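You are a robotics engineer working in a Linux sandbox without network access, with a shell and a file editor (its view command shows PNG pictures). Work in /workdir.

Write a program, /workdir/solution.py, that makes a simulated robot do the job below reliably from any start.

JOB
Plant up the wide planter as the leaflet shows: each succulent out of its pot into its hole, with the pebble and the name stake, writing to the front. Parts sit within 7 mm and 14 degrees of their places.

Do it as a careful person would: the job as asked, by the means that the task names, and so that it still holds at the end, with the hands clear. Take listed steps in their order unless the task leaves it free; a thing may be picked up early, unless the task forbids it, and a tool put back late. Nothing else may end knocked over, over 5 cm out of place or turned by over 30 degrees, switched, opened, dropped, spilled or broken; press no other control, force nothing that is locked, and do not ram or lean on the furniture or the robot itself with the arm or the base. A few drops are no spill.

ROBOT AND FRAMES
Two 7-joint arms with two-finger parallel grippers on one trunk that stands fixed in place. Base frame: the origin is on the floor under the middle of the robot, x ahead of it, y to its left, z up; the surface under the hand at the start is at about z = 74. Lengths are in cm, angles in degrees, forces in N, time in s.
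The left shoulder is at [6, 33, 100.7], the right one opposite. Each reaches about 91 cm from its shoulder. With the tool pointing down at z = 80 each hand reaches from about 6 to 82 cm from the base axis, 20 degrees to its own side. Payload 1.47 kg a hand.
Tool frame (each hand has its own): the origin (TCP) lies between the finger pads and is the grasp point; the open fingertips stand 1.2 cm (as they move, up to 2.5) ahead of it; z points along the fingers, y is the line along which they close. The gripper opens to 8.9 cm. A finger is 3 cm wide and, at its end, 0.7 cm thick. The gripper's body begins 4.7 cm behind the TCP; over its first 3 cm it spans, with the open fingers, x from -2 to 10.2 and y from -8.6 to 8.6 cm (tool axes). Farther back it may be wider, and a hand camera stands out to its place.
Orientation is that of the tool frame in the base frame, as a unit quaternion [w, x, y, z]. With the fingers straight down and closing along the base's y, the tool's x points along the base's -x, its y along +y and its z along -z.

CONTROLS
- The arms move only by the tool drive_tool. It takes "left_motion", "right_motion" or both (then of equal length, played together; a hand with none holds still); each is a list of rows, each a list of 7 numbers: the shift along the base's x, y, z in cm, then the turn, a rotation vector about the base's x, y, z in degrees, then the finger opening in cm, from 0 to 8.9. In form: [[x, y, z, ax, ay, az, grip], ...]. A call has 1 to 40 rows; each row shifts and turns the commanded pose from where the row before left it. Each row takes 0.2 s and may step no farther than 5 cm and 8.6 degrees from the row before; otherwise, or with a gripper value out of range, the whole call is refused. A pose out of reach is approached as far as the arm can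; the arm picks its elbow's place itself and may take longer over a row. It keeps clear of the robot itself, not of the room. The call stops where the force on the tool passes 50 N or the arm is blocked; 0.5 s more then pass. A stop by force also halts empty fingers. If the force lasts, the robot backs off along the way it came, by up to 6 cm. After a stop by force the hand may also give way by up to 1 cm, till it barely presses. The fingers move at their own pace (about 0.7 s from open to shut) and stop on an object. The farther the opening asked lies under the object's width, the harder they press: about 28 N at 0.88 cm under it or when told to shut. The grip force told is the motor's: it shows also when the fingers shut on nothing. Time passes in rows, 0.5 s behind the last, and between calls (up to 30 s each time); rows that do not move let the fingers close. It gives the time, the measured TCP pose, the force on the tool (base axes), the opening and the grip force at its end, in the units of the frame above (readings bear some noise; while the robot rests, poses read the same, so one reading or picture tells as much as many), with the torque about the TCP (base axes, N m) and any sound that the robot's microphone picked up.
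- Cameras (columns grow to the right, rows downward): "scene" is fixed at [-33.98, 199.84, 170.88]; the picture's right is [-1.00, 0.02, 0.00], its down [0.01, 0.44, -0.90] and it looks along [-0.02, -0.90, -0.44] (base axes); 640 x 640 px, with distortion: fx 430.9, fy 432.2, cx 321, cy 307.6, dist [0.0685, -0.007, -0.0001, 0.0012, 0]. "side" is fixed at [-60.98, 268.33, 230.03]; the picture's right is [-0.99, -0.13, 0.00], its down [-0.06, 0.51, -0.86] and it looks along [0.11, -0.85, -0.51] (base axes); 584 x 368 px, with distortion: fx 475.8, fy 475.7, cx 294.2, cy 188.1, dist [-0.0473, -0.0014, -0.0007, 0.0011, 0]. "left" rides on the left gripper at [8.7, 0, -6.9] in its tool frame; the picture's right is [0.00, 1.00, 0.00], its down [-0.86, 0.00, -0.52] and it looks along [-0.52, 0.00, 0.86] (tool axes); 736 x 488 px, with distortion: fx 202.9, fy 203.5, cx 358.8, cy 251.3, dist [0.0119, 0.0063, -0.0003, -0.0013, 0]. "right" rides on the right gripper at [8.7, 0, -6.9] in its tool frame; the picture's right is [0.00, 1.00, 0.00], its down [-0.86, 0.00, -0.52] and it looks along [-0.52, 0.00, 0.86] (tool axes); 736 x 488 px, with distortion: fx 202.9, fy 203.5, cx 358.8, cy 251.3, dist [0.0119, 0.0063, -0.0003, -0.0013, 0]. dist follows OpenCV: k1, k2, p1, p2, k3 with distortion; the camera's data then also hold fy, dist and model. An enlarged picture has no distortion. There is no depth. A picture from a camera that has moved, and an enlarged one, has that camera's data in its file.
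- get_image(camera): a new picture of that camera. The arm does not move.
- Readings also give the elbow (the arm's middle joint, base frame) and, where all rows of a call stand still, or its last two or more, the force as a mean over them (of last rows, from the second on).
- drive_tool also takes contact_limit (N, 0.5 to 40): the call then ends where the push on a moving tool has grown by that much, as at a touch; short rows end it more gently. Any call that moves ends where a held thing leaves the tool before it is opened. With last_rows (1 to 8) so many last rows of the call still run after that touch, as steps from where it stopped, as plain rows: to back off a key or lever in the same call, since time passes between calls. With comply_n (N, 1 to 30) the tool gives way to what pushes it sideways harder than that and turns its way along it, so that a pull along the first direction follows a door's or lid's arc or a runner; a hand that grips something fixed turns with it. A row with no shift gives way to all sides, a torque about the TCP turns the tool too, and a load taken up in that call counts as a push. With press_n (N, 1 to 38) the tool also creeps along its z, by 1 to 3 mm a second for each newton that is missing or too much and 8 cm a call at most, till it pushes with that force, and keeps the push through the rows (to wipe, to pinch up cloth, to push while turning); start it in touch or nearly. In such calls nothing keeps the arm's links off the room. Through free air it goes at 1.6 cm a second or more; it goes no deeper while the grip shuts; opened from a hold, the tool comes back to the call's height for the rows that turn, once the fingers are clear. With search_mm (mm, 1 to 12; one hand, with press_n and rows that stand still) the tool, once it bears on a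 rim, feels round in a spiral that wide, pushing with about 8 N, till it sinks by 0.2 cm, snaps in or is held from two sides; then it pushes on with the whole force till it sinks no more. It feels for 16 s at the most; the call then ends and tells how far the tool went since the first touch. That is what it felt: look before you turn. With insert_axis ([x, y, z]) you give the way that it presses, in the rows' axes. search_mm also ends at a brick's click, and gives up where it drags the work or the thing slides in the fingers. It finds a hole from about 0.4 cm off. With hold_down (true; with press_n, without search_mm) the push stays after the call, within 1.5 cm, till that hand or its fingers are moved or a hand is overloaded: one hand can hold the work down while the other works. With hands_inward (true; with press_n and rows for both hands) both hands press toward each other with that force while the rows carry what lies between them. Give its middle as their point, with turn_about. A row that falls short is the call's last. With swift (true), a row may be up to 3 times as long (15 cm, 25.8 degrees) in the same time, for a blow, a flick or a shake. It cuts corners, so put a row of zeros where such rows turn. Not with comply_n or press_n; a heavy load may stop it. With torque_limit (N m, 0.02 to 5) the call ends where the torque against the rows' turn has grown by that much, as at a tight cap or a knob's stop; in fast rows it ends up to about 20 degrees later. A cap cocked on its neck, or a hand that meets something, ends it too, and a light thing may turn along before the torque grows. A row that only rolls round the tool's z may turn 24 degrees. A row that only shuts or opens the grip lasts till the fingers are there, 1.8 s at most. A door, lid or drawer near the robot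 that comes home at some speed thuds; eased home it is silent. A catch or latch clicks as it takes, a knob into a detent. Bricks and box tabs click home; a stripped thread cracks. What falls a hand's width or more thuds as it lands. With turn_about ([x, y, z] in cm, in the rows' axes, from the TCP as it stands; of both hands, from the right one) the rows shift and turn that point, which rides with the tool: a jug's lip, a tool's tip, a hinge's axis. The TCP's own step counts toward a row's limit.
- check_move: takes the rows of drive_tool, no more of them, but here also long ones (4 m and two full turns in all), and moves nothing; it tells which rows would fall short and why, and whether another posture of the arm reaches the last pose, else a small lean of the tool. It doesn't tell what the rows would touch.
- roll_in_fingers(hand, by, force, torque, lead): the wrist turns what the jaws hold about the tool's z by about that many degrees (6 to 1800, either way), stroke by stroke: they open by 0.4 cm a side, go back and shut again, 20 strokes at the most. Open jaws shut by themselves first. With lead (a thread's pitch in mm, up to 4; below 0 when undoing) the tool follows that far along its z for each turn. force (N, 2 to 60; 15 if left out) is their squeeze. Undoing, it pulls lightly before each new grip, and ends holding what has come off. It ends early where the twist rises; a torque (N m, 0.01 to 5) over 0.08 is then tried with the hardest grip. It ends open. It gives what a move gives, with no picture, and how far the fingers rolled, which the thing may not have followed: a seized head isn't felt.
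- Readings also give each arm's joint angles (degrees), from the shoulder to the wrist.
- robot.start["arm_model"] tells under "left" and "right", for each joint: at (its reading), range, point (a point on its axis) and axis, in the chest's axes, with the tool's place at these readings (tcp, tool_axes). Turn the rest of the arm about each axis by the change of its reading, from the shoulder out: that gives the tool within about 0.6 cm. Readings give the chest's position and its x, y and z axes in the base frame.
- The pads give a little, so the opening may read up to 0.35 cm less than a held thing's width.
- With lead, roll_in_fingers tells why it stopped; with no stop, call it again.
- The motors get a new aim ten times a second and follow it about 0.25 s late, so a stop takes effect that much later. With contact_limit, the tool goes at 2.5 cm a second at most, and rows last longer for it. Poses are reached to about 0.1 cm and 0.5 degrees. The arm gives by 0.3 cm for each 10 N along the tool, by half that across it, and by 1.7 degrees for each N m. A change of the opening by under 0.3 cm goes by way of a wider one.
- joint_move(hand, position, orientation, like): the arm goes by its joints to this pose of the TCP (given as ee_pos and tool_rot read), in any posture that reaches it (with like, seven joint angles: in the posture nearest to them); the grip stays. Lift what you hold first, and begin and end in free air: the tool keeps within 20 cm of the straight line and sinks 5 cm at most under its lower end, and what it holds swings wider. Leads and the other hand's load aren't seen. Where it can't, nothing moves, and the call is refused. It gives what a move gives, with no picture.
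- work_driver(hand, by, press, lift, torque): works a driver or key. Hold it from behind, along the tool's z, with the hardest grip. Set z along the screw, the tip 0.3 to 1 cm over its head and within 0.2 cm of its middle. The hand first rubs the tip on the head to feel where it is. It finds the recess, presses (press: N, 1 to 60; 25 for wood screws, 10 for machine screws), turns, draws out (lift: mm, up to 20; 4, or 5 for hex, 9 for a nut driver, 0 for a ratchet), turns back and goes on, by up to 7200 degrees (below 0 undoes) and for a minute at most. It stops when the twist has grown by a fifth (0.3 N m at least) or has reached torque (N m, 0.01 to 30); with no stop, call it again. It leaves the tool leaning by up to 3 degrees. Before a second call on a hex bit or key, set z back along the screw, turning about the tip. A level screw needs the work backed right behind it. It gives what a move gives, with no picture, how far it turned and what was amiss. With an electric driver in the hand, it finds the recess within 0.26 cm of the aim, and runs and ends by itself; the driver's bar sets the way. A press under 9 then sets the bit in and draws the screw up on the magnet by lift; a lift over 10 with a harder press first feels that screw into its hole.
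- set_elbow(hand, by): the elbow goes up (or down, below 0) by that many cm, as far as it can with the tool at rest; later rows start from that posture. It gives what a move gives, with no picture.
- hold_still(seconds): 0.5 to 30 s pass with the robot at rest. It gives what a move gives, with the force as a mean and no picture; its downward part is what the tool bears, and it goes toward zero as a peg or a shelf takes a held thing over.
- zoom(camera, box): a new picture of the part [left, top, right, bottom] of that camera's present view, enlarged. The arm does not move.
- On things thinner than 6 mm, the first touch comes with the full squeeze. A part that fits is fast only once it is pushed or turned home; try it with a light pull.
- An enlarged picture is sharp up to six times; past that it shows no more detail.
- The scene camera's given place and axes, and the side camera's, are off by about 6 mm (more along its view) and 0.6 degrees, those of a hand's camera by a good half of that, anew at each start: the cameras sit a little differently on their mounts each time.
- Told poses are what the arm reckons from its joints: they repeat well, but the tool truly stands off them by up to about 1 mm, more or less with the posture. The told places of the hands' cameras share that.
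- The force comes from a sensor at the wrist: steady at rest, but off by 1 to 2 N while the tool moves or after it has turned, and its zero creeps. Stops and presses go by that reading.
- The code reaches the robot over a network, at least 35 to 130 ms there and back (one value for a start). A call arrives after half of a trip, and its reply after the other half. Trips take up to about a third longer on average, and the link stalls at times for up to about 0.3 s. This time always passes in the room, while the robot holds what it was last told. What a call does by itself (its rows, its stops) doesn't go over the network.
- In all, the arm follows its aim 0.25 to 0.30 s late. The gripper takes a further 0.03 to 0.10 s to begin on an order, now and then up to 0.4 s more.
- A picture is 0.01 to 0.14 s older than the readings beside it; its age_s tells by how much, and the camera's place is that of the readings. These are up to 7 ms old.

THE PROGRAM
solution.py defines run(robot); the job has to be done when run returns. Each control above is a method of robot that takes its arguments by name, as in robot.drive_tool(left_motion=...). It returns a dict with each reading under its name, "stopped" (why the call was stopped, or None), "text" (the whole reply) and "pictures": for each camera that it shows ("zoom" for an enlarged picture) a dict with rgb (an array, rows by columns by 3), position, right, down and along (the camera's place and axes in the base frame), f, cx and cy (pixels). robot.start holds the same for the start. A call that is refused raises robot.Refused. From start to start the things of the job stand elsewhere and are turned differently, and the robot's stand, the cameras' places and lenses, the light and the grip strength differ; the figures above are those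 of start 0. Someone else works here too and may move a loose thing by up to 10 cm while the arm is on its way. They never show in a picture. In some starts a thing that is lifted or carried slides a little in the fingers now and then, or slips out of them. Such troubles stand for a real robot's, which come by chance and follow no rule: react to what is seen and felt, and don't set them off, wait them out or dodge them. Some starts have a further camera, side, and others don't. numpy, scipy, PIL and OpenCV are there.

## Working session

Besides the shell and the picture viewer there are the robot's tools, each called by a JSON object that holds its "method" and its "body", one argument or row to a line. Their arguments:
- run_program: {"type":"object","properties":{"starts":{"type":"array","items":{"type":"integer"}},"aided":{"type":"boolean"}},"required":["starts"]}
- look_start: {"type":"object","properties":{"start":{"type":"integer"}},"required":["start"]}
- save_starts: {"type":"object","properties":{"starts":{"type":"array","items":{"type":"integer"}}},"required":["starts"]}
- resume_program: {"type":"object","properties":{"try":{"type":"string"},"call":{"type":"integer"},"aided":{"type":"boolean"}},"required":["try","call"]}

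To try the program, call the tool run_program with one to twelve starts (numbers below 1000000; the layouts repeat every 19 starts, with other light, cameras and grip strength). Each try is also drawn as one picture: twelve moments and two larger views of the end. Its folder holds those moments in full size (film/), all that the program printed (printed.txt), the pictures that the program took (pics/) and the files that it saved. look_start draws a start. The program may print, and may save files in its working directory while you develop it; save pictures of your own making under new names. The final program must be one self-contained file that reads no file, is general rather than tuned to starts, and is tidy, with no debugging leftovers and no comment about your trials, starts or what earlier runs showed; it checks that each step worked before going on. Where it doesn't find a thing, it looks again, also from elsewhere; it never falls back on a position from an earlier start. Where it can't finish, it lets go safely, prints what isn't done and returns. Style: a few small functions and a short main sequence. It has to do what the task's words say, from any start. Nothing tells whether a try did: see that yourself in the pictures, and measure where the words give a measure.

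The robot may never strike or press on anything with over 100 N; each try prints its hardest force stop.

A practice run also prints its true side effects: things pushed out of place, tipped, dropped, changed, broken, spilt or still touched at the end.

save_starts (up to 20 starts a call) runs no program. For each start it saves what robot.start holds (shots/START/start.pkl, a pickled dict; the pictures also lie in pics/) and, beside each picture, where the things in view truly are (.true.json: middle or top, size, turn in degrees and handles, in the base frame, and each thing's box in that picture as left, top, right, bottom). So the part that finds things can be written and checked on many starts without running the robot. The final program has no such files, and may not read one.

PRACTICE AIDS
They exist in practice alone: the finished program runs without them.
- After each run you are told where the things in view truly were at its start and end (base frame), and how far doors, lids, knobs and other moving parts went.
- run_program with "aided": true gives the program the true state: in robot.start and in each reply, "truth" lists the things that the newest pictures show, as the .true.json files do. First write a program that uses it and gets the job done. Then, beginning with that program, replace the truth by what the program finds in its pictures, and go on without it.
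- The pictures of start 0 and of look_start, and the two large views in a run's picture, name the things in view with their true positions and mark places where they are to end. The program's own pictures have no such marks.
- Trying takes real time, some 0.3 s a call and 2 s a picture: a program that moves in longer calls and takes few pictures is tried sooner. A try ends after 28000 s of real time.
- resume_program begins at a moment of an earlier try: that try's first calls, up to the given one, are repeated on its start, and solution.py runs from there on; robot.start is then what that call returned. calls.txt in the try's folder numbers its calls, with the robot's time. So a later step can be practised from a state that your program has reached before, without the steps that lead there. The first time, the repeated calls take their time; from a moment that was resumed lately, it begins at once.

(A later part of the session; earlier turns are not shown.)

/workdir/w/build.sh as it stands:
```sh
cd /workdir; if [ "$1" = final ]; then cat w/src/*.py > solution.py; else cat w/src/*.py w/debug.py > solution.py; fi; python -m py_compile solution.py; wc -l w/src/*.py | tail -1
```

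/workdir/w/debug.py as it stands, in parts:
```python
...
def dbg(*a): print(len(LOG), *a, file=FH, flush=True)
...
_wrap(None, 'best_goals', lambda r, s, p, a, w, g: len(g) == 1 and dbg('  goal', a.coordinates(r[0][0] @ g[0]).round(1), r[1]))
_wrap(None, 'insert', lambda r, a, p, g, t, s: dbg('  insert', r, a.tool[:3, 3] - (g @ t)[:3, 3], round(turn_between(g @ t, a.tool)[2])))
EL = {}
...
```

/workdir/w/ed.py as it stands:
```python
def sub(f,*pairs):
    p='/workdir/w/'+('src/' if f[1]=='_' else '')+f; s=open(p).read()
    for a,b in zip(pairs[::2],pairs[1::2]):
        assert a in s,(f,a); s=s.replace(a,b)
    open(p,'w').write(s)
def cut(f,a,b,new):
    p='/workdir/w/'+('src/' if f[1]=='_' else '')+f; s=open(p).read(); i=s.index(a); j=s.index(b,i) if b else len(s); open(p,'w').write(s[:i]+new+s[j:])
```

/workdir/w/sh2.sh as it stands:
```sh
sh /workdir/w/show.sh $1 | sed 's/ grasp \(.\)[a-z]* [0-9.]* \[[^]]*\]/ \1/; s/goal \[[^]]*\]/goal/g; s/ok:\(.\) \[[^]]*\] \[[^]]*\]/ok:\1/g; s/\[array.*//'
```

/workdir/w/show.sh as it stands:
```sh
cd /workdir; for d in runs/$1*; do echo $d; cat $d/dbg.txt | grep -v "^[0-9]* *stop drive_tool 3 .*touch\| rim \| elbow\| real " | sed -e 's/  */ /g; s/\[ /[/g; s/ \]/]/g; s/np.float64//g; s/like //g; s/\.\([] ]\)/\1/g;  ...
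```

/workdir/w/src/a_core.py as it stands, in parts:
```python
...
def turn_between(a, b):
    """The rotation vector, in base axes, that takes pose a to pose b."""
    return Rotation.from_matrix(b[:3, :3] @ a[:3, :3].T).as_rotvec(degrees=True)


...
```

{"method": "run_program", "body": {
  "starts": [207,218,221,223,209,210,212,215]
}}

```text
start 207: the program crashed; ended at 108 s after 58 calls; force stops 0; side effects: bowl black is still touched; picture: runs/048_start207/film.png
truly, at the start (base frame, cm): white ghost plant middle [69.5, 35.9, 79.4], turned -88.0 degrees; coppertone sedum middle [59.4, 45.1, 78.2], turned 20.0 degrees; purple aeonium middle [50.0, 32.1, 78.2], turned 93.0 degrees; dwarf aloe middle [50.8, 22.0, 78.6], turned -105.0 degrees; pink echeveria middle [50.3, -31.3, 78.2], turned 20.0 degrees; blue chalk senecio middle [53.6, -40.9, 78.5], turned -27.0 degrees; golden sedum middle [52.6, -16.9, 78.2], turned -88.0 degrees; name stake middle [60.2, -34.5, 79.7], turned -90.0 degrees; river pebble middle [60.0, -28.0, 76.0], turned -90.0 degrees; golden sedum nursery pot middle [60.0, -19.5, 77.8], turned -90.0 degrees; three-pot board middle [64.5, -26.5, 75.7], turned -90.0 degrees; pink echeveria nursery pot middle [69.0, -19.5, 77.8], turned -90.0 degrees; blue chalk senecio nursery pot middle [69.0, -28.5, 77.8], turned -90.0 degrees; wide planter middle [64.5, 3.5, 77.9], turned -90.0 degrees; dwarf aloe nursery pot middle [60.9, 26.3, 77.8], turned -88.0 degrees
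truly, at the end (base frame, cm): white ghost plant middle [69.5, 35.9, 79.4], turned -88.0 degrees; coppertone sedum middle [59.4, 45.1, 78.2], turned 20.0 degrees; purple aeonium middle [70.8, -0.1, 80.4], turned -2.0 degrees; dwarf aloe middle [50.8, 22.0, 78.6], turned -105.0 degrees; pink echeveria middle [50.3, -31.3, 78.2], turned 20.0 degrees; blue chalk senecio middle [53.6, -40.9, 78.5], turned -27.0 degrees; golden sedum middle [52.6, -16.9, 78.2], turned -88.0 degrees; name stake middle [60.2, -34.5, 79.7], turned -90.0 degrees; river pebble middle [60.0, -28.0, 76.0], turned -90.0 degrees; wide planter middle [64.5, 3.5, 77.9], turned -90.0 degrees; planting leaflet middle [88.9, 3.2, 87.3], turned -90.0 degrees; pink echeveria nursery pot middle [69.0, -19.5, 77.8], turned -90.0 degrees; golden sedum nursery pot middle [60.0, -19.5, 77.8], turned -90.0 degrees; coppertone sedum nursery pot middle [69.9, 26.7, 77.8], turned -88.0 degrees; three-pot board middle [64.5, -26.5, 75.7], turned -90.0 degrees; dwarf aloe nursery pot middle [60.9, 26.3, 77.8], turned -88.0 degrees
Traceback (most recent call last):
  File "solution.py", line 1329, in run
    try: _run(P())
         ~~~~^^^^^
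  File "solution.py", line 1247, in run
    plant_up(scene)
    ~~~~~~~~^^^^^^^
  File "solution.py", line 1239, in plant_up
    attempt(part.name, advance, scene, part, tried)
    ~~~~~~~^^^^^^^^^^^^^^^^^^^^^^^^^^^^^^^^^^^^^^^^
  File "solution.py", line 27, in attempt
    step(*arguments)
    ~~~~^^^^^^^^^^^^
  File "solution.py", line 1230, in advance
    bring(scene, part, arm)
    ~~~~~^^^^^^^^^^^^^^^^^^
  File "solution.py", line 1183, in bring
    if insert(arm, part, goal, grasp, part.slack + 0.6 * again):
       ~~~~~~^^^^^^^^^^^^^^^^^^^^^^^^^^^^^^^^^^^^^^^^^^^^^^^^^^
  File "solution.py", line 1272, in g
    after(r, *a); return r
    ~~~~~^^^^^^^
TypeError: <lambda>() takes 5 positional arguments but 6 were given

start 218: the program crashed; ended at 117 s after 62 calls; force stops 0; side effects: bowl black is still touched; picture: runs/048_start218/film.png
truly, at the start (base frame, cm): white ghost plant middle [74.0, 20.7, 79.4], turned -90.0 degrees; coppertone sedum middle [82.3, 22.8, 78.2], turned 51.0 degrees; purple aeonium middle [56.6, 20.1, 78.2], turned -156.0 degrees; dwarf aloe middle [62.1, 28.1, 78.6], turned 42.0 degrees; pink echeveria middle [53.0, -44.4, 76.3], turned 85.0 degrees; blue chalk senecio middle [67.8, -59.0, 78.5], turned -83.0 degrees; golden sedum middle [54.7, -51.4, 76.1], turned -7.0 degrees; name stake middle [65.2, -49.5, 79.7], turned -90.0 degrees; river pebble middle [65.0, -43.0, 76.0], turned -90.0 degrees; golden sedum nursery pot middle [65.0, -34.5, 77.8], turned -90.0 degrees; three-pot board middle [69.5, -41.5, 75.7], turned -90.0 degrees; blue chalk senecio nursery pot middle [74.0, -43.5, 77.8], turned -90.0 degrees; pink echeveria nursery pot middle [74.0, -34.5, 77.8], turned -90.0 degrees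; dwarf aloe nursery pot middle [65.0, 11.5, 77.8], turned -90.0 degrees; purple aeonium nursery pot middle [65.0, 20.5, 77.8], turned -90.0 degrees; wide planter middle [69.5, -11.5, 77.9], turned -90.0 degrees
truly, at the end (base frame, cm): white ghost plant middle [74.0, 20.7, 79.4], turned -90.0 degrees; coppertone sedum middle [82.3, 22.8, 78.2], turned 51.0 degrees; purple aeonium middle [76.1, -15.2, 80.4], turned -179.0 degrees; dwarf aloe middle [62.1, 28.1, 78.6], turned 42.0 degrees; pink echeveria middle [53.0, -44.4, 76.3], turned 85.0 degrees; blue chalk senecio middle [67.8, -59.0, 78.5], turned -83.0 degrees; golden sedum middle [54.7, -51.4, 76.1], turned -7.0 degrees; name stake middle [65.2, -49.5, 79.7], turned -90.0 degrees; river pebble middle [65.0, -43.0, 76.0], turned -90.0 degrees; wide planter middle [69.5, -11.5, 77.9], turned -90.0 degrees; planting leaflet middle [95.6, -13.3, 87.3], turned -89.0 degrees; pink echeveria nursery pot middle [74.0, -34.5, 77.8], turned -90.0 degrees; golden sedum nursery pot middle [65.0, -34.5, 77.8], turned -90.0 degrees; coppertone sedum nursery pot middle [74.0, 11.5, 77.8], turned -90.0 degrees; three-pot board middle [69.5, -41.5, 75.7], turned -90.0 degrees; blue chalk senecio nursery pot middle [74.0, -43.5, 77.8], turned -90.0 degrees
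Traceback (most recent call last):
  File "solution.py", line 1329, in run
    try: _run(P())
         ~~~~^^^^^
  File "solution.py", line 1247, in run
    plant_up(scene)
    ~~~~~~~~^^^^^^^
  File "solution.py", line 1239, in plant_up
    attempt(part.name, advance, scene, part, tried)
    ~~~~~~~^^^^^^^^^^^^^^^^^^^^^^^^^^^^^^^^^^^^^^^^
  File "solution.py", line 27, in attempt
    step(*arguments)
    ~~~~^^^^^^^^^^^^
  File "solution.py", line 1230, in advance
    bring(scene, part, arm)
    ~~~~~^^^^^^^^^^^^^^^^^^
  File "solution.py", line 1183, in bring
    if insert(arm, part, goal, grasp, part.slack + 0.6 * again):
       ~~~~~~^^^^^^^^^^^^^^^^^^^^^^^^^^^^^^^^^^^^^^^^^^^^^^^^^^
  File "solution.py", line 1272, in g
    after(r, *a); return r
    ~~~~~^^^^^^^
TypeError: <lambda>() takes 5 positional arguments but 6 were given

start 221: the program crashed; ended at 112 s after 62 calls; force stops 0; side effects: bowl black is still touched; picture: runs/048_start221/film.png
truly, at the start (base frame, cm): white ghost plant middle [74.0, 30.7, 79.4], turned -90.0 degrees; coppertone sedum middle [69.9, 39.8, 78.2], turned 0.0 degrees; purple aeonium middle [56.4, 24.9, 78.2], turned 122.0 degrees; dwarf aloe middle [65.0, 21.5, 79.8], turned -90.0 degrees; pink echeveria middle [65.0, -48.1, 78.2], turned -165.0 degrees; blue chalk senecio middle [78.6, -40.2, 79.4], turned 116.0 degrees; golden sedum middle [56.5, -30.6, 78.2], turned 167.0 degrees; name stake middle [65.5, -39.3, 79.7], turned -90.0 degrees; river pebble middle [65.3, -32.8, 76.0], turned -90.0 degrees; dwarf aloe nursery pot middle [65.0, 21.5, 77.8], turned -90.0 degrees; purple aeonium nursery pot middle [65.0, 30.5, 77.8], turned -90.0 degrees; four-pot board middle [69.5, 26.0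, 75.1], turned -90.0 degrees; coppertone sedum nursery pot middle [74.0, 21.5, 77.8], turned -90.0 degrees; wide planter middle [69.5, -1.5, 77.9], turned -90.0 degrees; white ghost plant nursery pot middle [74.0, 30.5, 77.8], turned -90.0 degrees
truly, at the end (base frame, cm): white ghost plant middle [74.0, 30.7, 79.4], turned -90.0 degrees; coppertone sedum middle [69.9, 39.8, 78.2], turned 0.0 degrees; purple aeonium middle [75.9, -5.4, 80.4], turned 90.0 degrees; dwarf aloe middle [65.0, 21.5, 79.8], turned -90.0 degrees; pink echeveria middle [65.0, -48.1, 78.2], turned -165.0 degrees; blue chalk senecio middle [78.6, -40.2, 79.4], turned 116.0 degrees; golden sedum middle [56.5, -30.6, 78.2], turned 167.0 degrees; name stake middle [65.5, -39.3, 79.7], turned -90.0 degrees; river pebble middle [65.3, -32.8, 76.0], turned -90.0 degrees; wide planter middle [69.5, -1.5, 77.9], turned -90.0 degrees; planting leaflet middle [94.3, -0.8, 87.3], turned -92.0 degrees; pink echeveria nursery pot middle [74.4, -24.3, 77.8], turned -90.0 degrees; golden sedum nursery pot middle [65.4, -24.3, 77.8], turned -90.0 degrees; coppertone sedum nursery pot middle [74.0, 21.5, 77.8], turned -90.0 degrees; three-pot board middle [69.9, -31.3, 75.7], turned -90.0 degrees; blue chalk senecio nursery pot middle [74.3, -33.3, 77.8], turned -90.0 degrees
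Traceback (most recent call last):
  File "solution.py", line 1329, in run
    try: _run(P())
         ~~~~^^^^^
  File "solution.py", line 1247, in run
    plant_up(scene)
    ~~~~~~~~^^^^^^^
  File "solution.py", line 1239, in plant_up
    attempt(part.name, advance, scene, part, tried)
    ~~~~~~~^^^^^^^^^^^^^^^^^^^^^^^^^^^^^^^^^^^^^^^^
  File "solution.py", line 27, in attempt
    step(*arguments)
    ~~~~^^^^^^^^^^^^
  File "solution.py", line 1230, in advance
    bring(scene, part, arm)
    ~~~~~^^^^^^^^^^^^^^^^^^
  File "solution.py", line 1183, in bring
    if insert(arm, part, goal, grasp, part.slack + 0.6 * again):
       ~~~~~~^^^^^^^^^^^^^^^^^^^^^^^^^^^^^^^^^^^^^^^^^^^^^^^^^^
  File "solution.py", line 1272, in g
    after(r, *a); return r
    ~~~~~^^^^^^^
TypeError: <lambda>() takes 5 positional arguments but 6 were given

start 223: the program crashed; ended at 159 s after 83 calls; force stops 0; side effects: bowl black is still touched; picture: runs/048_start223/film.png
truly, at the start (base frame, cm): white ghost plant middle [74.0, 25.7, 79.4], turned -90.0 degrees; coppertone sedum middle [57.9, 28.2, 78.2], turned -18.0 degrees; purple aeonium middle [68.7, 32.9, 78.2], turned 1.0 degrees; dwarf aloe middle [67.1, 9.8, 78.6], turned -89.0 degrees; pink echeveria middle [79.2, -45.7, 79.1], turned -134.0 degrees; blue chalk senecio middle [58.3, -24.9, 78.5], turned -78.0 degrees; golden sedum middle [56.8, -47.4, 78.2], turned 70.0 degrees; name stake middle [66.1, -44.0, 79.7], turned -89.0 degrees; river pebble middle [65.7, -37.5, 76.0], turned -89.0 degrees; dwarf aloe nursery pot middle [65.0, 16.5, 77.8], turned -90.0 degrees; purple aeonium nursery pot middle [65.0, 25.5, 77.8], turned -90.0 degrees; four-pot board middle [69.5, 21.0,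 75.1], turned -90.0 degrees; coppertone sedum nursery pot middle [74.0, 16.5, 77.8], turned -90.0 degrees; wide planter middle [69.5, -6.5, 77.9], turned -90.0 degrees; white ghost plant nursery pot middle [74.0, 25.5, 77.8], turned -90.0 degrees
truly, at the end (base frame, cm): white ghost plant middle [74.0, 25.7, 79.4], turned -90.0 degrees; coppertone sedum middle [57.9, 28.2, 78.2], turned -18.0 degrees; purple aeonium middle [75.9, -10.2, 80.4], turned -1.0 degrees; dwarf aloe middle [67.1, 9.8, 78.6], turned -89.0 degrees; pink echeveria middle [79.2, -45.7, 79.1], turned -134.0 degrees; blue chalk senecio middle [58.3, -24.9, 78.5], turned -78.0 degrees; golden sedum middle [56.8, -47.4, 78.2], turned 70.0 degrees; name stake middle [66.1, -44.0, 79.7], turned -89.0 degrees; river pebble middle [65.7, -37.5, 76.0], turned -89.0 degrees; wide planter middle [69.5, -6.5, 77.9], turned -90.0 degrees; planting leaflet middle [94.4, -8.7, 87.3], turned -92.0 degrees; pink echeveria nursery pot middle [74.6, -28.8, 77.8], turned -89.0 degrees; golden sedum nursery pot middle [65.6, -29.0, 77.8], turned -89.0 degrees; coppertone sedum nursery pot middle [74.0, 16.5, 77.8], turned -90.0 degrees; three-pot board middle [70.2, -35.9, 75.7], turned -89.0 degrees; blue chalk senecio nursery pot middle [74.8, -37.8, 77.8], turned -89.0 degrees
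Traceback (most recent call last):
  File "solution.py", line 1329, in run
    try: _run(P())
         ~~~~^^^^^
  File "solution.py", line 1247, in run
    plant_up(scene)
    ~~~~~~~~^^^^^^^
  File "solution.py", line 1239, in plant_up
    attempt(part.name, advance, scene, part, tried)
    ~~~~~~~^^^^^^^^^^^^^^^^^^^^^^^^^^^^^^^^^^^^^^^^
  File "solution.py", line 27, in attempt
    step(*arguments)
    ~~~~^^^^^^^^^^^^
  File "solution.py", line 1230, in advance
    bring(scene, part, arm)
    ~~~~~^^^^^^^^^^^^^^^^^^
  File "solution.py", line 1183, in bring
    if insert(arm, part, goal, grasp, part.slack + 0.6 * again):
       ~~~~~~^^^^^^^^^^^^^^^^^^^^^^^^^^^^^^^^^^^^^^^^^^^^^^^^^^
  File "solution.py", line 1272, in g
    after(r, *a); return r
    ~~~~~^^^^^^^
TypeError: <lambda>() takes 5 positional arguments but 6 were given

start 209: the program crashed; ended at 108 s after 60 calls; force stops 0; side effects: bowl black is still touched; picture: runs/048_start209/film.png
truly, at the start (base frame, cm): white ghost plant middle [64.2, 24.8, 79.4], turned -89.0 degrees; coppertone sedum middle [45.3, 19.5, 78.2], turned -105.0 degrees; purple aeonium middle [45.6, 11.9, 78.2], turned -94.0 degrees; dwarf aloe middle [72.9, 19.7, 78.6], turned 90.0 degrees; pink echeveria middle [43.6, -40.2, 76.4], turned -83.0 degrees; blue chalk senecio middle [63.9, -38.6, 79.7], turned -90.0 degrees; golden sedum middle [60.5, -46.0, 79.1], turned 161.0 degrees; name stake middle [55.2, -44.5, 79.7], turned -90.0 degrees; river pebble middle [55.0, -38.0, 76.0], turned -90.0 degrees; dwarf aloe nursery pot middle [55.4, 15.5, 77.8], turned -89.0 degrees; wide planter middle [59.5, -6.5, 77.9], turned -90.0 degrees; purple aeonium nursery pot middle [55.2, 24.5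, 77.8], turned -89.0 degrees; coppertone sedum nursery pot middle [64.4, 15.7, 77.8], turned -89.0 degrees; four-pot board middle [59.8, 20.1, 75.1], turned -89.0 degrees; golden sedum nursery pot middle [55.0, -29.5, 77.8], turned -90.0 degrees; white ghost plant nursery pot middle [64.2, 24.7, 77.8], turned -89.0 degrees
truly, at the end (base frame, cm): white ghost plant middle [64.2, 24.8, 79.4], turned -89.0 degrees; coppertone sedum middle [45.3, 19.5, 78.2], turned -105.0 degrees; purple aeonium middle [66.4, -9.7, 80.4], turned -89.0 degrees; dwarf aloe middle [72.9, 19.7, 78.6], turned 90.0 degrees; pink echeveria middle [43.6, -40.2, 76.4], turned -83.0 degrees; blue chalk senecio middle [63.9, -38.6, 79.7], turned -90.0 degrees; golden sedum middle [60.5, -46.0, 79.1], turned 161.0 degrees; name stake middle [55.2, -44.5, 79.7], turned -90.0 degrees; river pebble middle [55.0, -38.0, 76.0], turned -90.0 degrees; wide planter middle [59.5, -6.5, 77.9], turned -90.0 degrees; pink echeveria nursery pot middle [64.0, -29.5, 77.8], turned -90.0 degrees; planting leaflet middle [86.8, -3.3, 87.3], turned -90.0 degrees; golden sedum nursery pot middle [55.0, -29.5, 77.8], turned -90.0 degrees; coppertone sedum nursery pot middle [64.4, 15.7, 77.8], turned -89.0 degrees; dwarf aloe nursery pot middle [55.4, 15.5, 77.8], turned -89.0 degrees; three-pot board middle [59.5, -36.5, 75.7], turned -90.0 degrees
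Traceback (most recent call last):
  File "solution.py", line 1329, in run
    try: _run(P())
         ~~~~^^^^^
  File "solution.py", line 1247, in run
    plant_up(scene)
    ~~~~~~~~^^^^^^^
  File "solution.py", line 1239, in plant_up
    attempt(part.name, advance, scene, part, tried)
    ~~~~~~~^^^^^^^^^^^^^^^^^^^^^^^^^^^^^^^^^^^^^^^^
  File "solution.py", line 27, in attempt
    step(*arguments)
    ~~~~^^^^^^^^^^^^
  File "solution.py", line 1230, in advance
    bring(scene, part, arm)
    ~~~~~^^^^^^^^^^^^^^^^^^
  File "solution.py", line 1183, in bring
    if insert(arm, part, goal, grasp, part.slack + 0.6 * again):
       ~~~~~~^^^^^^^^^^^^^^^^^^^^^^^^^^^^^^^^^^^^^^^^^^^^^^^^^^
  File "solution.py", line 1272, in g
    after(r, *a); return r
    ~~~~~^^^^^^^
TypeError: <lambda>() takes 5 positional arguments but 6 were given

start 210: the program crashed; ended at 106 s after 58 calls; force stops 0; side effects: bowl black is still touched; picture: runs/048_start210/film.png
truly, at the start (base frame, cm): white ghost plant middle [63.1, 34.7, 79.4], turned -91.0 degrees; coppertone sedum middle [71.3, 30.2, 78.2], turned -180.0 degrees; purple aeonium middle [52.3, 44.1, 78.2], turned 83.0 degrees; dwarf aloe middle [43.1, 18.6, 76.1], turned -62.0 degrees; pink echeveria middle [44.4, -30.8, 76.2], turned 14.0 degrees; blue chalk senecio middle [61.0, -42.1, 78.5], turned 28.0 degrees; golden sedum middle [73.0, -22.0, 78.2], turned 20.0 degrees; name stake middle [55.2, -34.5, 79.7], turned -90.0 degrees; river pebble middle [55.0, -28.0, 76.0], turned -90.0 degrees; golden sedum nursery pot middle [55.0, -19.5, 77.8], turned -90.0 degrees; dwarf aloe nursery pot middle [54.0, 25.7, 77.8], turned -91.0 degrees; pink echeveria nursery pot middle [64.0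, -19.5, 77.8], turned -90.0 degrees; three-pot board middle [59.5, -26.5, 75.7], turned -90.0 degrees; blue chalk senecio nursery pot middle [64.0, -28.5, 77.8], turned -90.0 degrees; wide planter middle [59.5, 3.5, 77.9], turned -90.0 degrees; coppertone sedum nursery pot middle [63.0, 25.5, 77.8], turned -91.0 degrees
truly, at the end (base frame, cm): white ghost plant middle [63.1, 34.7, 79.4], turned -91.0 degrees; coppertone sedum middle [71.3, 30.2, 78.2], turned -180.0 degrees; purple aeonium middle [66.1, -0.5, 80.5], turned 91.0 degrees; dwarf aloe middle [43.1, 18.6, 76.1], turned -62.0 degrees; pink echeveria middle [44.4, -30.8, 76.2], turned 14.0 degrees; blue chalk senecio middle [61.0, -42.1, 78.5], turned 28.0 degrees; golden sedum middle [73.0, -22.0, 78.2], turned 20.0 degrees; name stake middle [55.2, -34.5, 79.7], turned -90.0 degrees; river pebble middle [55.0, -28.0, 76.0], turned -90.0 degrees; wide planter middle [59.5, 3.5, 77.9], turned -90.0 degrees; planting leaflet middle [85.9, 6.8, 87.3], turned -91.0 degrees; pink echeveria nursery pot middle [64.0, -19.5, 77.8], turned -90.0 degrees; golden sedum nursery pot middle [55.0, -19.5, 77.8], turned -90.0 degrees; coppertone sedum nursery pot middle [63.0, 25.5, 77.8], turned -91.0 degrees; three-pot board middle [59.5, -26.5, 75.7], turned -90.0 degrees; dwarf aloe nursery pot middle [54.0, 25.7, 77.8], turned -91.0 degrees
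Traceback (most recent call last):
  File "solution.py", line 1329, in run
    try: _run(P())
         ~~~~^^^^^
  File "solution.py", line 1247, in run
    plant_up(scene)
    ~~~~~~~~^^^^^^^
  File "solution.py", line 1239, in plant_up
    attempt(part.name, advance, scene, part, tried)
    ~~~~~~~^^^^^^^^^^^^^^^^^^^^^^^^^^^^^^^^^^^^^^^^
  File "solution.py", line 27, in attempt
    step(*arguments)
    ~~~~^^^^^^^^^^^^
  File "solution.py", line 1230, in advance
    bring(scene, part, arm)
    ~~~~~^^^^^^^^^^^^^^^^^^
  File "solution.py", line 1183, in bring
    if insert(arm, part, goal, grasp, part.slack + 0.6 * again):
       ~~~~~~^^^^^^^^^^^^^^^^^^^^^^^^^^^^^^^^^^^^^^^^^^^^^^^^^^
  File "solution.py", line 1272, in g
    after(r, *a); return r
    ~~~~~^^^^^^^
TypeError: <lambda>() takes 5 positional arguments but 6 were given

start 212: the program crashed; ended at 107 s after 58 calls; force stops 0; side effects: bowl black is still touched; picture: runs/048_start212/film.png
truly, at the start (base frame, cm): white ghost plant middle [64.4, 41.4, 79.4], turned -94.0 degrees; coppertone sedum middle [70.8, 27.7, 78.2], turned 47.0 degrees; purple aeonium middle [45.1, 38.7, 78.2], turned -23.0 degrees; dwarf aloe middle [54.9, 32.9, 79.8], turned -94.0 degrees; pink echeveria middle [45.6, -26.5, 78.2], turned -127.0 degrees; blue chalk senecio middle [60.9, -36.3, 78.5], turned 134.0 degrees; golden sedum middle [50.0, -35.4, 78.2], turned -144.0 degrees; name stake middle [55.9, -30.2, 79.7], turned -89.0 degrees; river pebble middle [55.5, -23.7, 76.0], turned -89.0 degrees; golden sedum nursery pot middle [55.3, -15.2, 77.8], turned -89.0 degrees; purple aeonium nursery pot middle [55.5, 41.8, 77.8], turned -94.0 degrees; pink echeveria nursery pot middle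 [64.3, -15.0, 77.8], turned -89.0 degrees; dwarf aloe nursery pot middle [54.9, 32.8, 77.8], turned -94.0 degrees; three-pot board middle [59.9, -22.1, 75.7], turned -89.0 degrees; white ghost plant nursery pot middle [64.5, 41.2, 77.8], turned -94.0 degrees; blue chalk senecio nursery pot middle [64.5, -24.0, 77.8], turned -89.0 degrees
truly, at the end (base frame, cm): white ghost plant middle [64.4, 41.4, 79.4], turned -94.0 degrees; coppertone sedum middle [70.8, 27.7, 78.2], turned 47.0 degrees; purple aeonium middle [65.9, 5.0, 80.4], turned 0.0 degrees; dwarf aloe middle [54.9, 32.9, 79.8], turned -94.0 degrees; pink echeveria middle [45.6, -26.5, 78.2], turned -127.0 degrees; blue chalk senecio middle [60.9, -36.3, 78.5], turned 134.0 degrees; golden sedum middle [50.0, -35.4, 78.2], turned -144.0 degrees; name stake middle [55.9, -30.2, 79.7], turned -89.0 degrees; river pebble middle [55.5, -23.7, 76.0], turned -89.0 degrees; wide planter middle [59.5, 8.5, 77.9], turned -90.0 degrees; planting leaflet middle [86.8, 2.0, 87.3], turned -90.0 degrees; pink echeveria nursery pot middle [64.3, -15.0, 77.8], turned -89.0 degrees; golden sedum nursery pot middle [55.3, -15.2, 77.8], turned -89.0 degrees; coppertone sedum nursery pot middle [63.9, 32.2, 77.8], turned -94.0 degrees; three-pot board middle [59.9, -22.1, 75.7], turned -89.0 degrees; blue chalk senecio nursery pot middle [64.5, -24.0, 77.8], turned -89.0 degrees
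Traceback (most recent call last):
  File "solution.py", line 1329, in run
    try: _run(P())
         ~~~~^^^^^
  File "solution.py", line 1247, in run
    plant_up(scene)
    ~~~~~~~~^^^^^^^
  File "solution.py", line 1239, in plant_up
    attempt(part.name, advance, scene, part, tried)
    ~~~~~~~^^^^^^^^^^^^^^^^^^^^^^^^^^^^^^^^^^^^^^^^
  File "solution.py", line 27, in attempt
    step(*arguments)
    ~~~~^^^^^^^^^^^^
  File "solution.py", line 1230, in advance
    bring(scene, part, arm)
    ~~~~~^^^^^^^^^^^^^^^^^^
  File "solution.py", line 1183, in bring
    if insert(arm, part, goal, grasp, part.slack + 0.6 * again):
       ~~~~~~^^^^^^^^^^^^^^^^^^^^^^^^^^^^^^^^^^^^^^^^^^^^^^^^^^
  File "solution.py", line 1272, in g
    after(r, *a); return r
    ~~~~~^^^^^^^
TypeError: <lambda>() takes 5 positional arguments but 6 were given

start 215: the program crashed; ended at 113 s after 61 calls; force stops 0; side effects: bowl black is still touched; picture: runs/048_start215/film.png
truly, at the start (base frame, cm): white ghost plant middle [72.6, 40.7, 79.4], turned -88.0 degrees; coppertone sedum middle [73.2, 31.6, 79.4], turned -88.0 degrees; purple aeonium middle [51.8, 42.9, 76.2], turned -2.0 degrees; dwarf aloe middle [82.5, 35.6, 78.6], turned 179.0 degrees; pink echeveria middle [55.7, -14.8, 78.2], turned -67.0 degrees; blue chalk senecio middle [57.3, -31.4, 78.5], turned 113.0 degrees; golden sedum middle [63.3, -38.4, 78.2], turned 84.0 degrees; name stake middle [66.4, -30.2, 79.7], turned -89.0 degrees; river pebble middle [66.1, -23.7, 76.0], turned -89.0 degrees; golden sedum nursery pot middle [66.0, -15.2, 77.8], turned -89.0 degrees
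truly, at the end (base frame, cm): white ghost plant middle [72.6, 40.7, 79.4], turned -88.0 degrees; coppertone sedum middle [73.2, 31.6, 79.4], turned -88.0 degrees; purple aeonium middle [76.4, 5.0, 80.4], turned 180.0 degrees; dwarf aloe middle [82.5, 35.6, 78.6], turned 179.0 degrees; pink echeveria middle [55.7, -14.8, 78.2], turned -67.0 degrees; blue chalk senecio middle [57.3, -31.4, 78.5], turned 113.0 degrees; golden sedum middle [63.3, -38.4, 78.2], turned 84.0 degrees; name stake middle [66.4, -30.2, 79.7], turned -89.0 degrees; river pebble middle [66.1, -23.7, 76.0], turned -89.0 degrees; wide planter middle [69.5, 8.5, 77.9], turned -90.0 degrees; planting leaflet middle [95.5, 9.2, 87.3], turned -90.0 degrees; pink echeveria nursery pot middle [75.0, -15.1, 77.8], turned -89.0 degrees; golden sedum nursery pot middle [66.0, -15.2, 77.8], turned -89.0 degrees; coppertone sedum nursery pot middle [72.9, 31.5, 77.8], turned -88.0 degrees; three-pot board middle [70.6, -22.1, 75.7], turned -89.0 degrees; dwarf aloe nursery pot middle [64.0, 31.2, 77.8], turned -88.0 degrees
Traceback (most recent call last):
  File "solution.py", line 1329, in run
    try: _run(P())
         ~~~~^^^^^
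  File "solution.py", line 1247, in run
    plant_up(scene)
    ~~~~~~~~^^^^^^^
  File "solution.py", line 1239, in plant_up
    attempt(part.name, advance, scene, part, tried)
    ~~~~~~~^^^^^^^^^^^^^^^^^^^^^^^^^^^^^^^^^^^^^^^^
  File "solution.py", line 27, in attempt
    step(*arguments)
    ~~~~^^^^^^^^^^^^
  File "solution.py", line 1230, in advance
    bring(scene, part, arm)
    ~~~~~^^^^^^^^^^^^^^^^^^
  File "solution.py", line 1183, in bring
    if insert(arm, part, goal, grasp, part.slack + 0.6 * again):
       ~~~~~~^^^^^^^^^^^^^^^^^^^^^^^^^^^^^^^^^^^^^^^^^^^^^^^^^^
  File "solution.py", line 1272, in g
    after(r, *a); return r
    ~~~~~^^^^^^^
TypeError: <lambda>() takes 5 positional arguments but 6 were given
```

```bash
cd /workdir/w; python - <<'E'
from ed import *
sub('debug.py',"lambda r, a, p, t, s: dbg('  insert', r, a.tool[:3, 3] - t[:3, 3]))","lambda r, a, p, g, t, s: dbg('  insert', r, a.tool[:3, 3] - (g @ t)[:3, 3], round(turn_between(g @ t, a.tool)[2])))")
E
sh build.sh; sh sh2.sh 048_start223; rm -rf ../runs/048* ../runs/046* ../runs/047*
```

```text
 1254 total
runs/048_start223
6 survey ends [(54.5), (-67.0)] 
14 planter [69.47 -6.53] .17
 5.2 5.2 5.218 PURPLE [68.95 32.8 80.55] tilt 0 1.8 l [.01] cov .71 19 gripped 5.01 goal [3.42]
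 5.3 5.3 5.223 PURPLE [46.32 7.39 80.5] tilt 0 1.8 r [.33] cov .71 24 gripped 5.08 goal [.42]
```

{"method": "run_program", "body": {
  "starts": [226]
}}

```text
start 226: the program ran to its end; ended at 637 s after 332 calls; force stops 0; side effects: none; picture: runs/049_start226/film.png
truly, at the start (base frame, cm): white ghost plant middle [69.5, 35.9, 79.4], turned -88.0 degrees; coppertone sedum middle [59.4, 45.1, 78.2], turned 20.0 degrees; purple aeonium middle [50.0, 32.1, 78.2], turned 93.0 degrees; dwarf aloe middle [50.8, 22.0, 78.6], turned -105.0 degrees; pink echeveria middle [50.3, -31.3, 78.2], turned 20.0 degrees; blue chalk senecio middle [53.6, -40.9, 78.5], turned -27.0 degrees; golden sedum middle [52.6, -16.9, 78.2], turned -88.0 degrees; name stake middle [60.2, -34.5, 79.7], turned -90.0 degrees; river pebble middle [60.0, -28.0, 76.0], turned -90.0 degrees; golden sedum nursery pot middle [60.0, -19.5, 77.8], turned -90.0 degrees; dwarf aloe nursery pot middle [60.9, 26.3, 77.8], turned -88.0 degrees; three-pot board middle [64.5, -26.5, 75.7], turned -90.0 degrees; pink echeveria nursery pot middle [69.0, -19.5, 77.8], turned -90.0 degrees; blue chalk senecio nursery pot middle [69.0, -28.5, 77.8], turned -90.0 degrees; wide planter middle [64.5, 3.5, 77.9], turned -90.0 degrees; purple aeonium nursery pot middle [60.5, 35.3, 77.8], turned -88.0 degrees
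truly, at the end (base frame, cm): white ghost plant middle [64.3, -3.8, 80.4], turned -90.0 degrees; coppertone sedum middle [57.6, -0.1, 80.4], turned 90.0 degrees; purple aeonium middle [70.8, 0.1, 80.4], turned -1.0 degrees; dwarf aloe middle [64.5, 3.6, 80.8], turned -91.0 degrees; pink echeveria middle [57.6, 7.0, 80.4], turned 89.0 degrees; blue chalk senecio middle [71.2, 7.2, 80.7], turned 91.0 degrees; golden sedum middle [64.3, 10.9, 80.4], turned -86.0 degrees; name stake middle [75.3, 3.5, 82.4], turned -90.0 degrees; river pebble middle [53.8, 3.7, 81.2], turned 179.0 degrees; purple aeonium nursery pot middle [60.5, 35.3, 77.8], turned -88.0 degrees; dwarf aloe nursery pot middle [60.9, 26.3, 77.8], turned -88.0 degrees; golden sedum nursery pot middle [60.0, -19.5, 77.8], turned -90.0 degrees
All parts are in place.
```

```bash
cd /workdir/w; cat > sh3.sh <<'E'
sh /workdir/w/sh2.sh $1 | sed 's/ ok:p ok:b.*//' | grep -v "tilt 0 .* in ok:.$\|survey\|All parts\| planter \["
grep -h "insert" /workdir/runs/$1*/dbg.txt | tr -d '[]' | awk '($4*$4+$5*$5>0.1 || $6>0.6 || $7*$7>20){printf "%s %s %s %s %s %s; ",$1,$3,$4,$5,$6,$7}'
E
sh sh3.sh 049
```

```text
runs/049_start226
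 .1 1.758 writing .0775
 1.7 1.758 NAME S [60.38 -34.48 83.35] tilt 3 1.8 r [1.6] cov .92 59 gripped 4.39 goal [1.58] in writing .0330 ok:n
```

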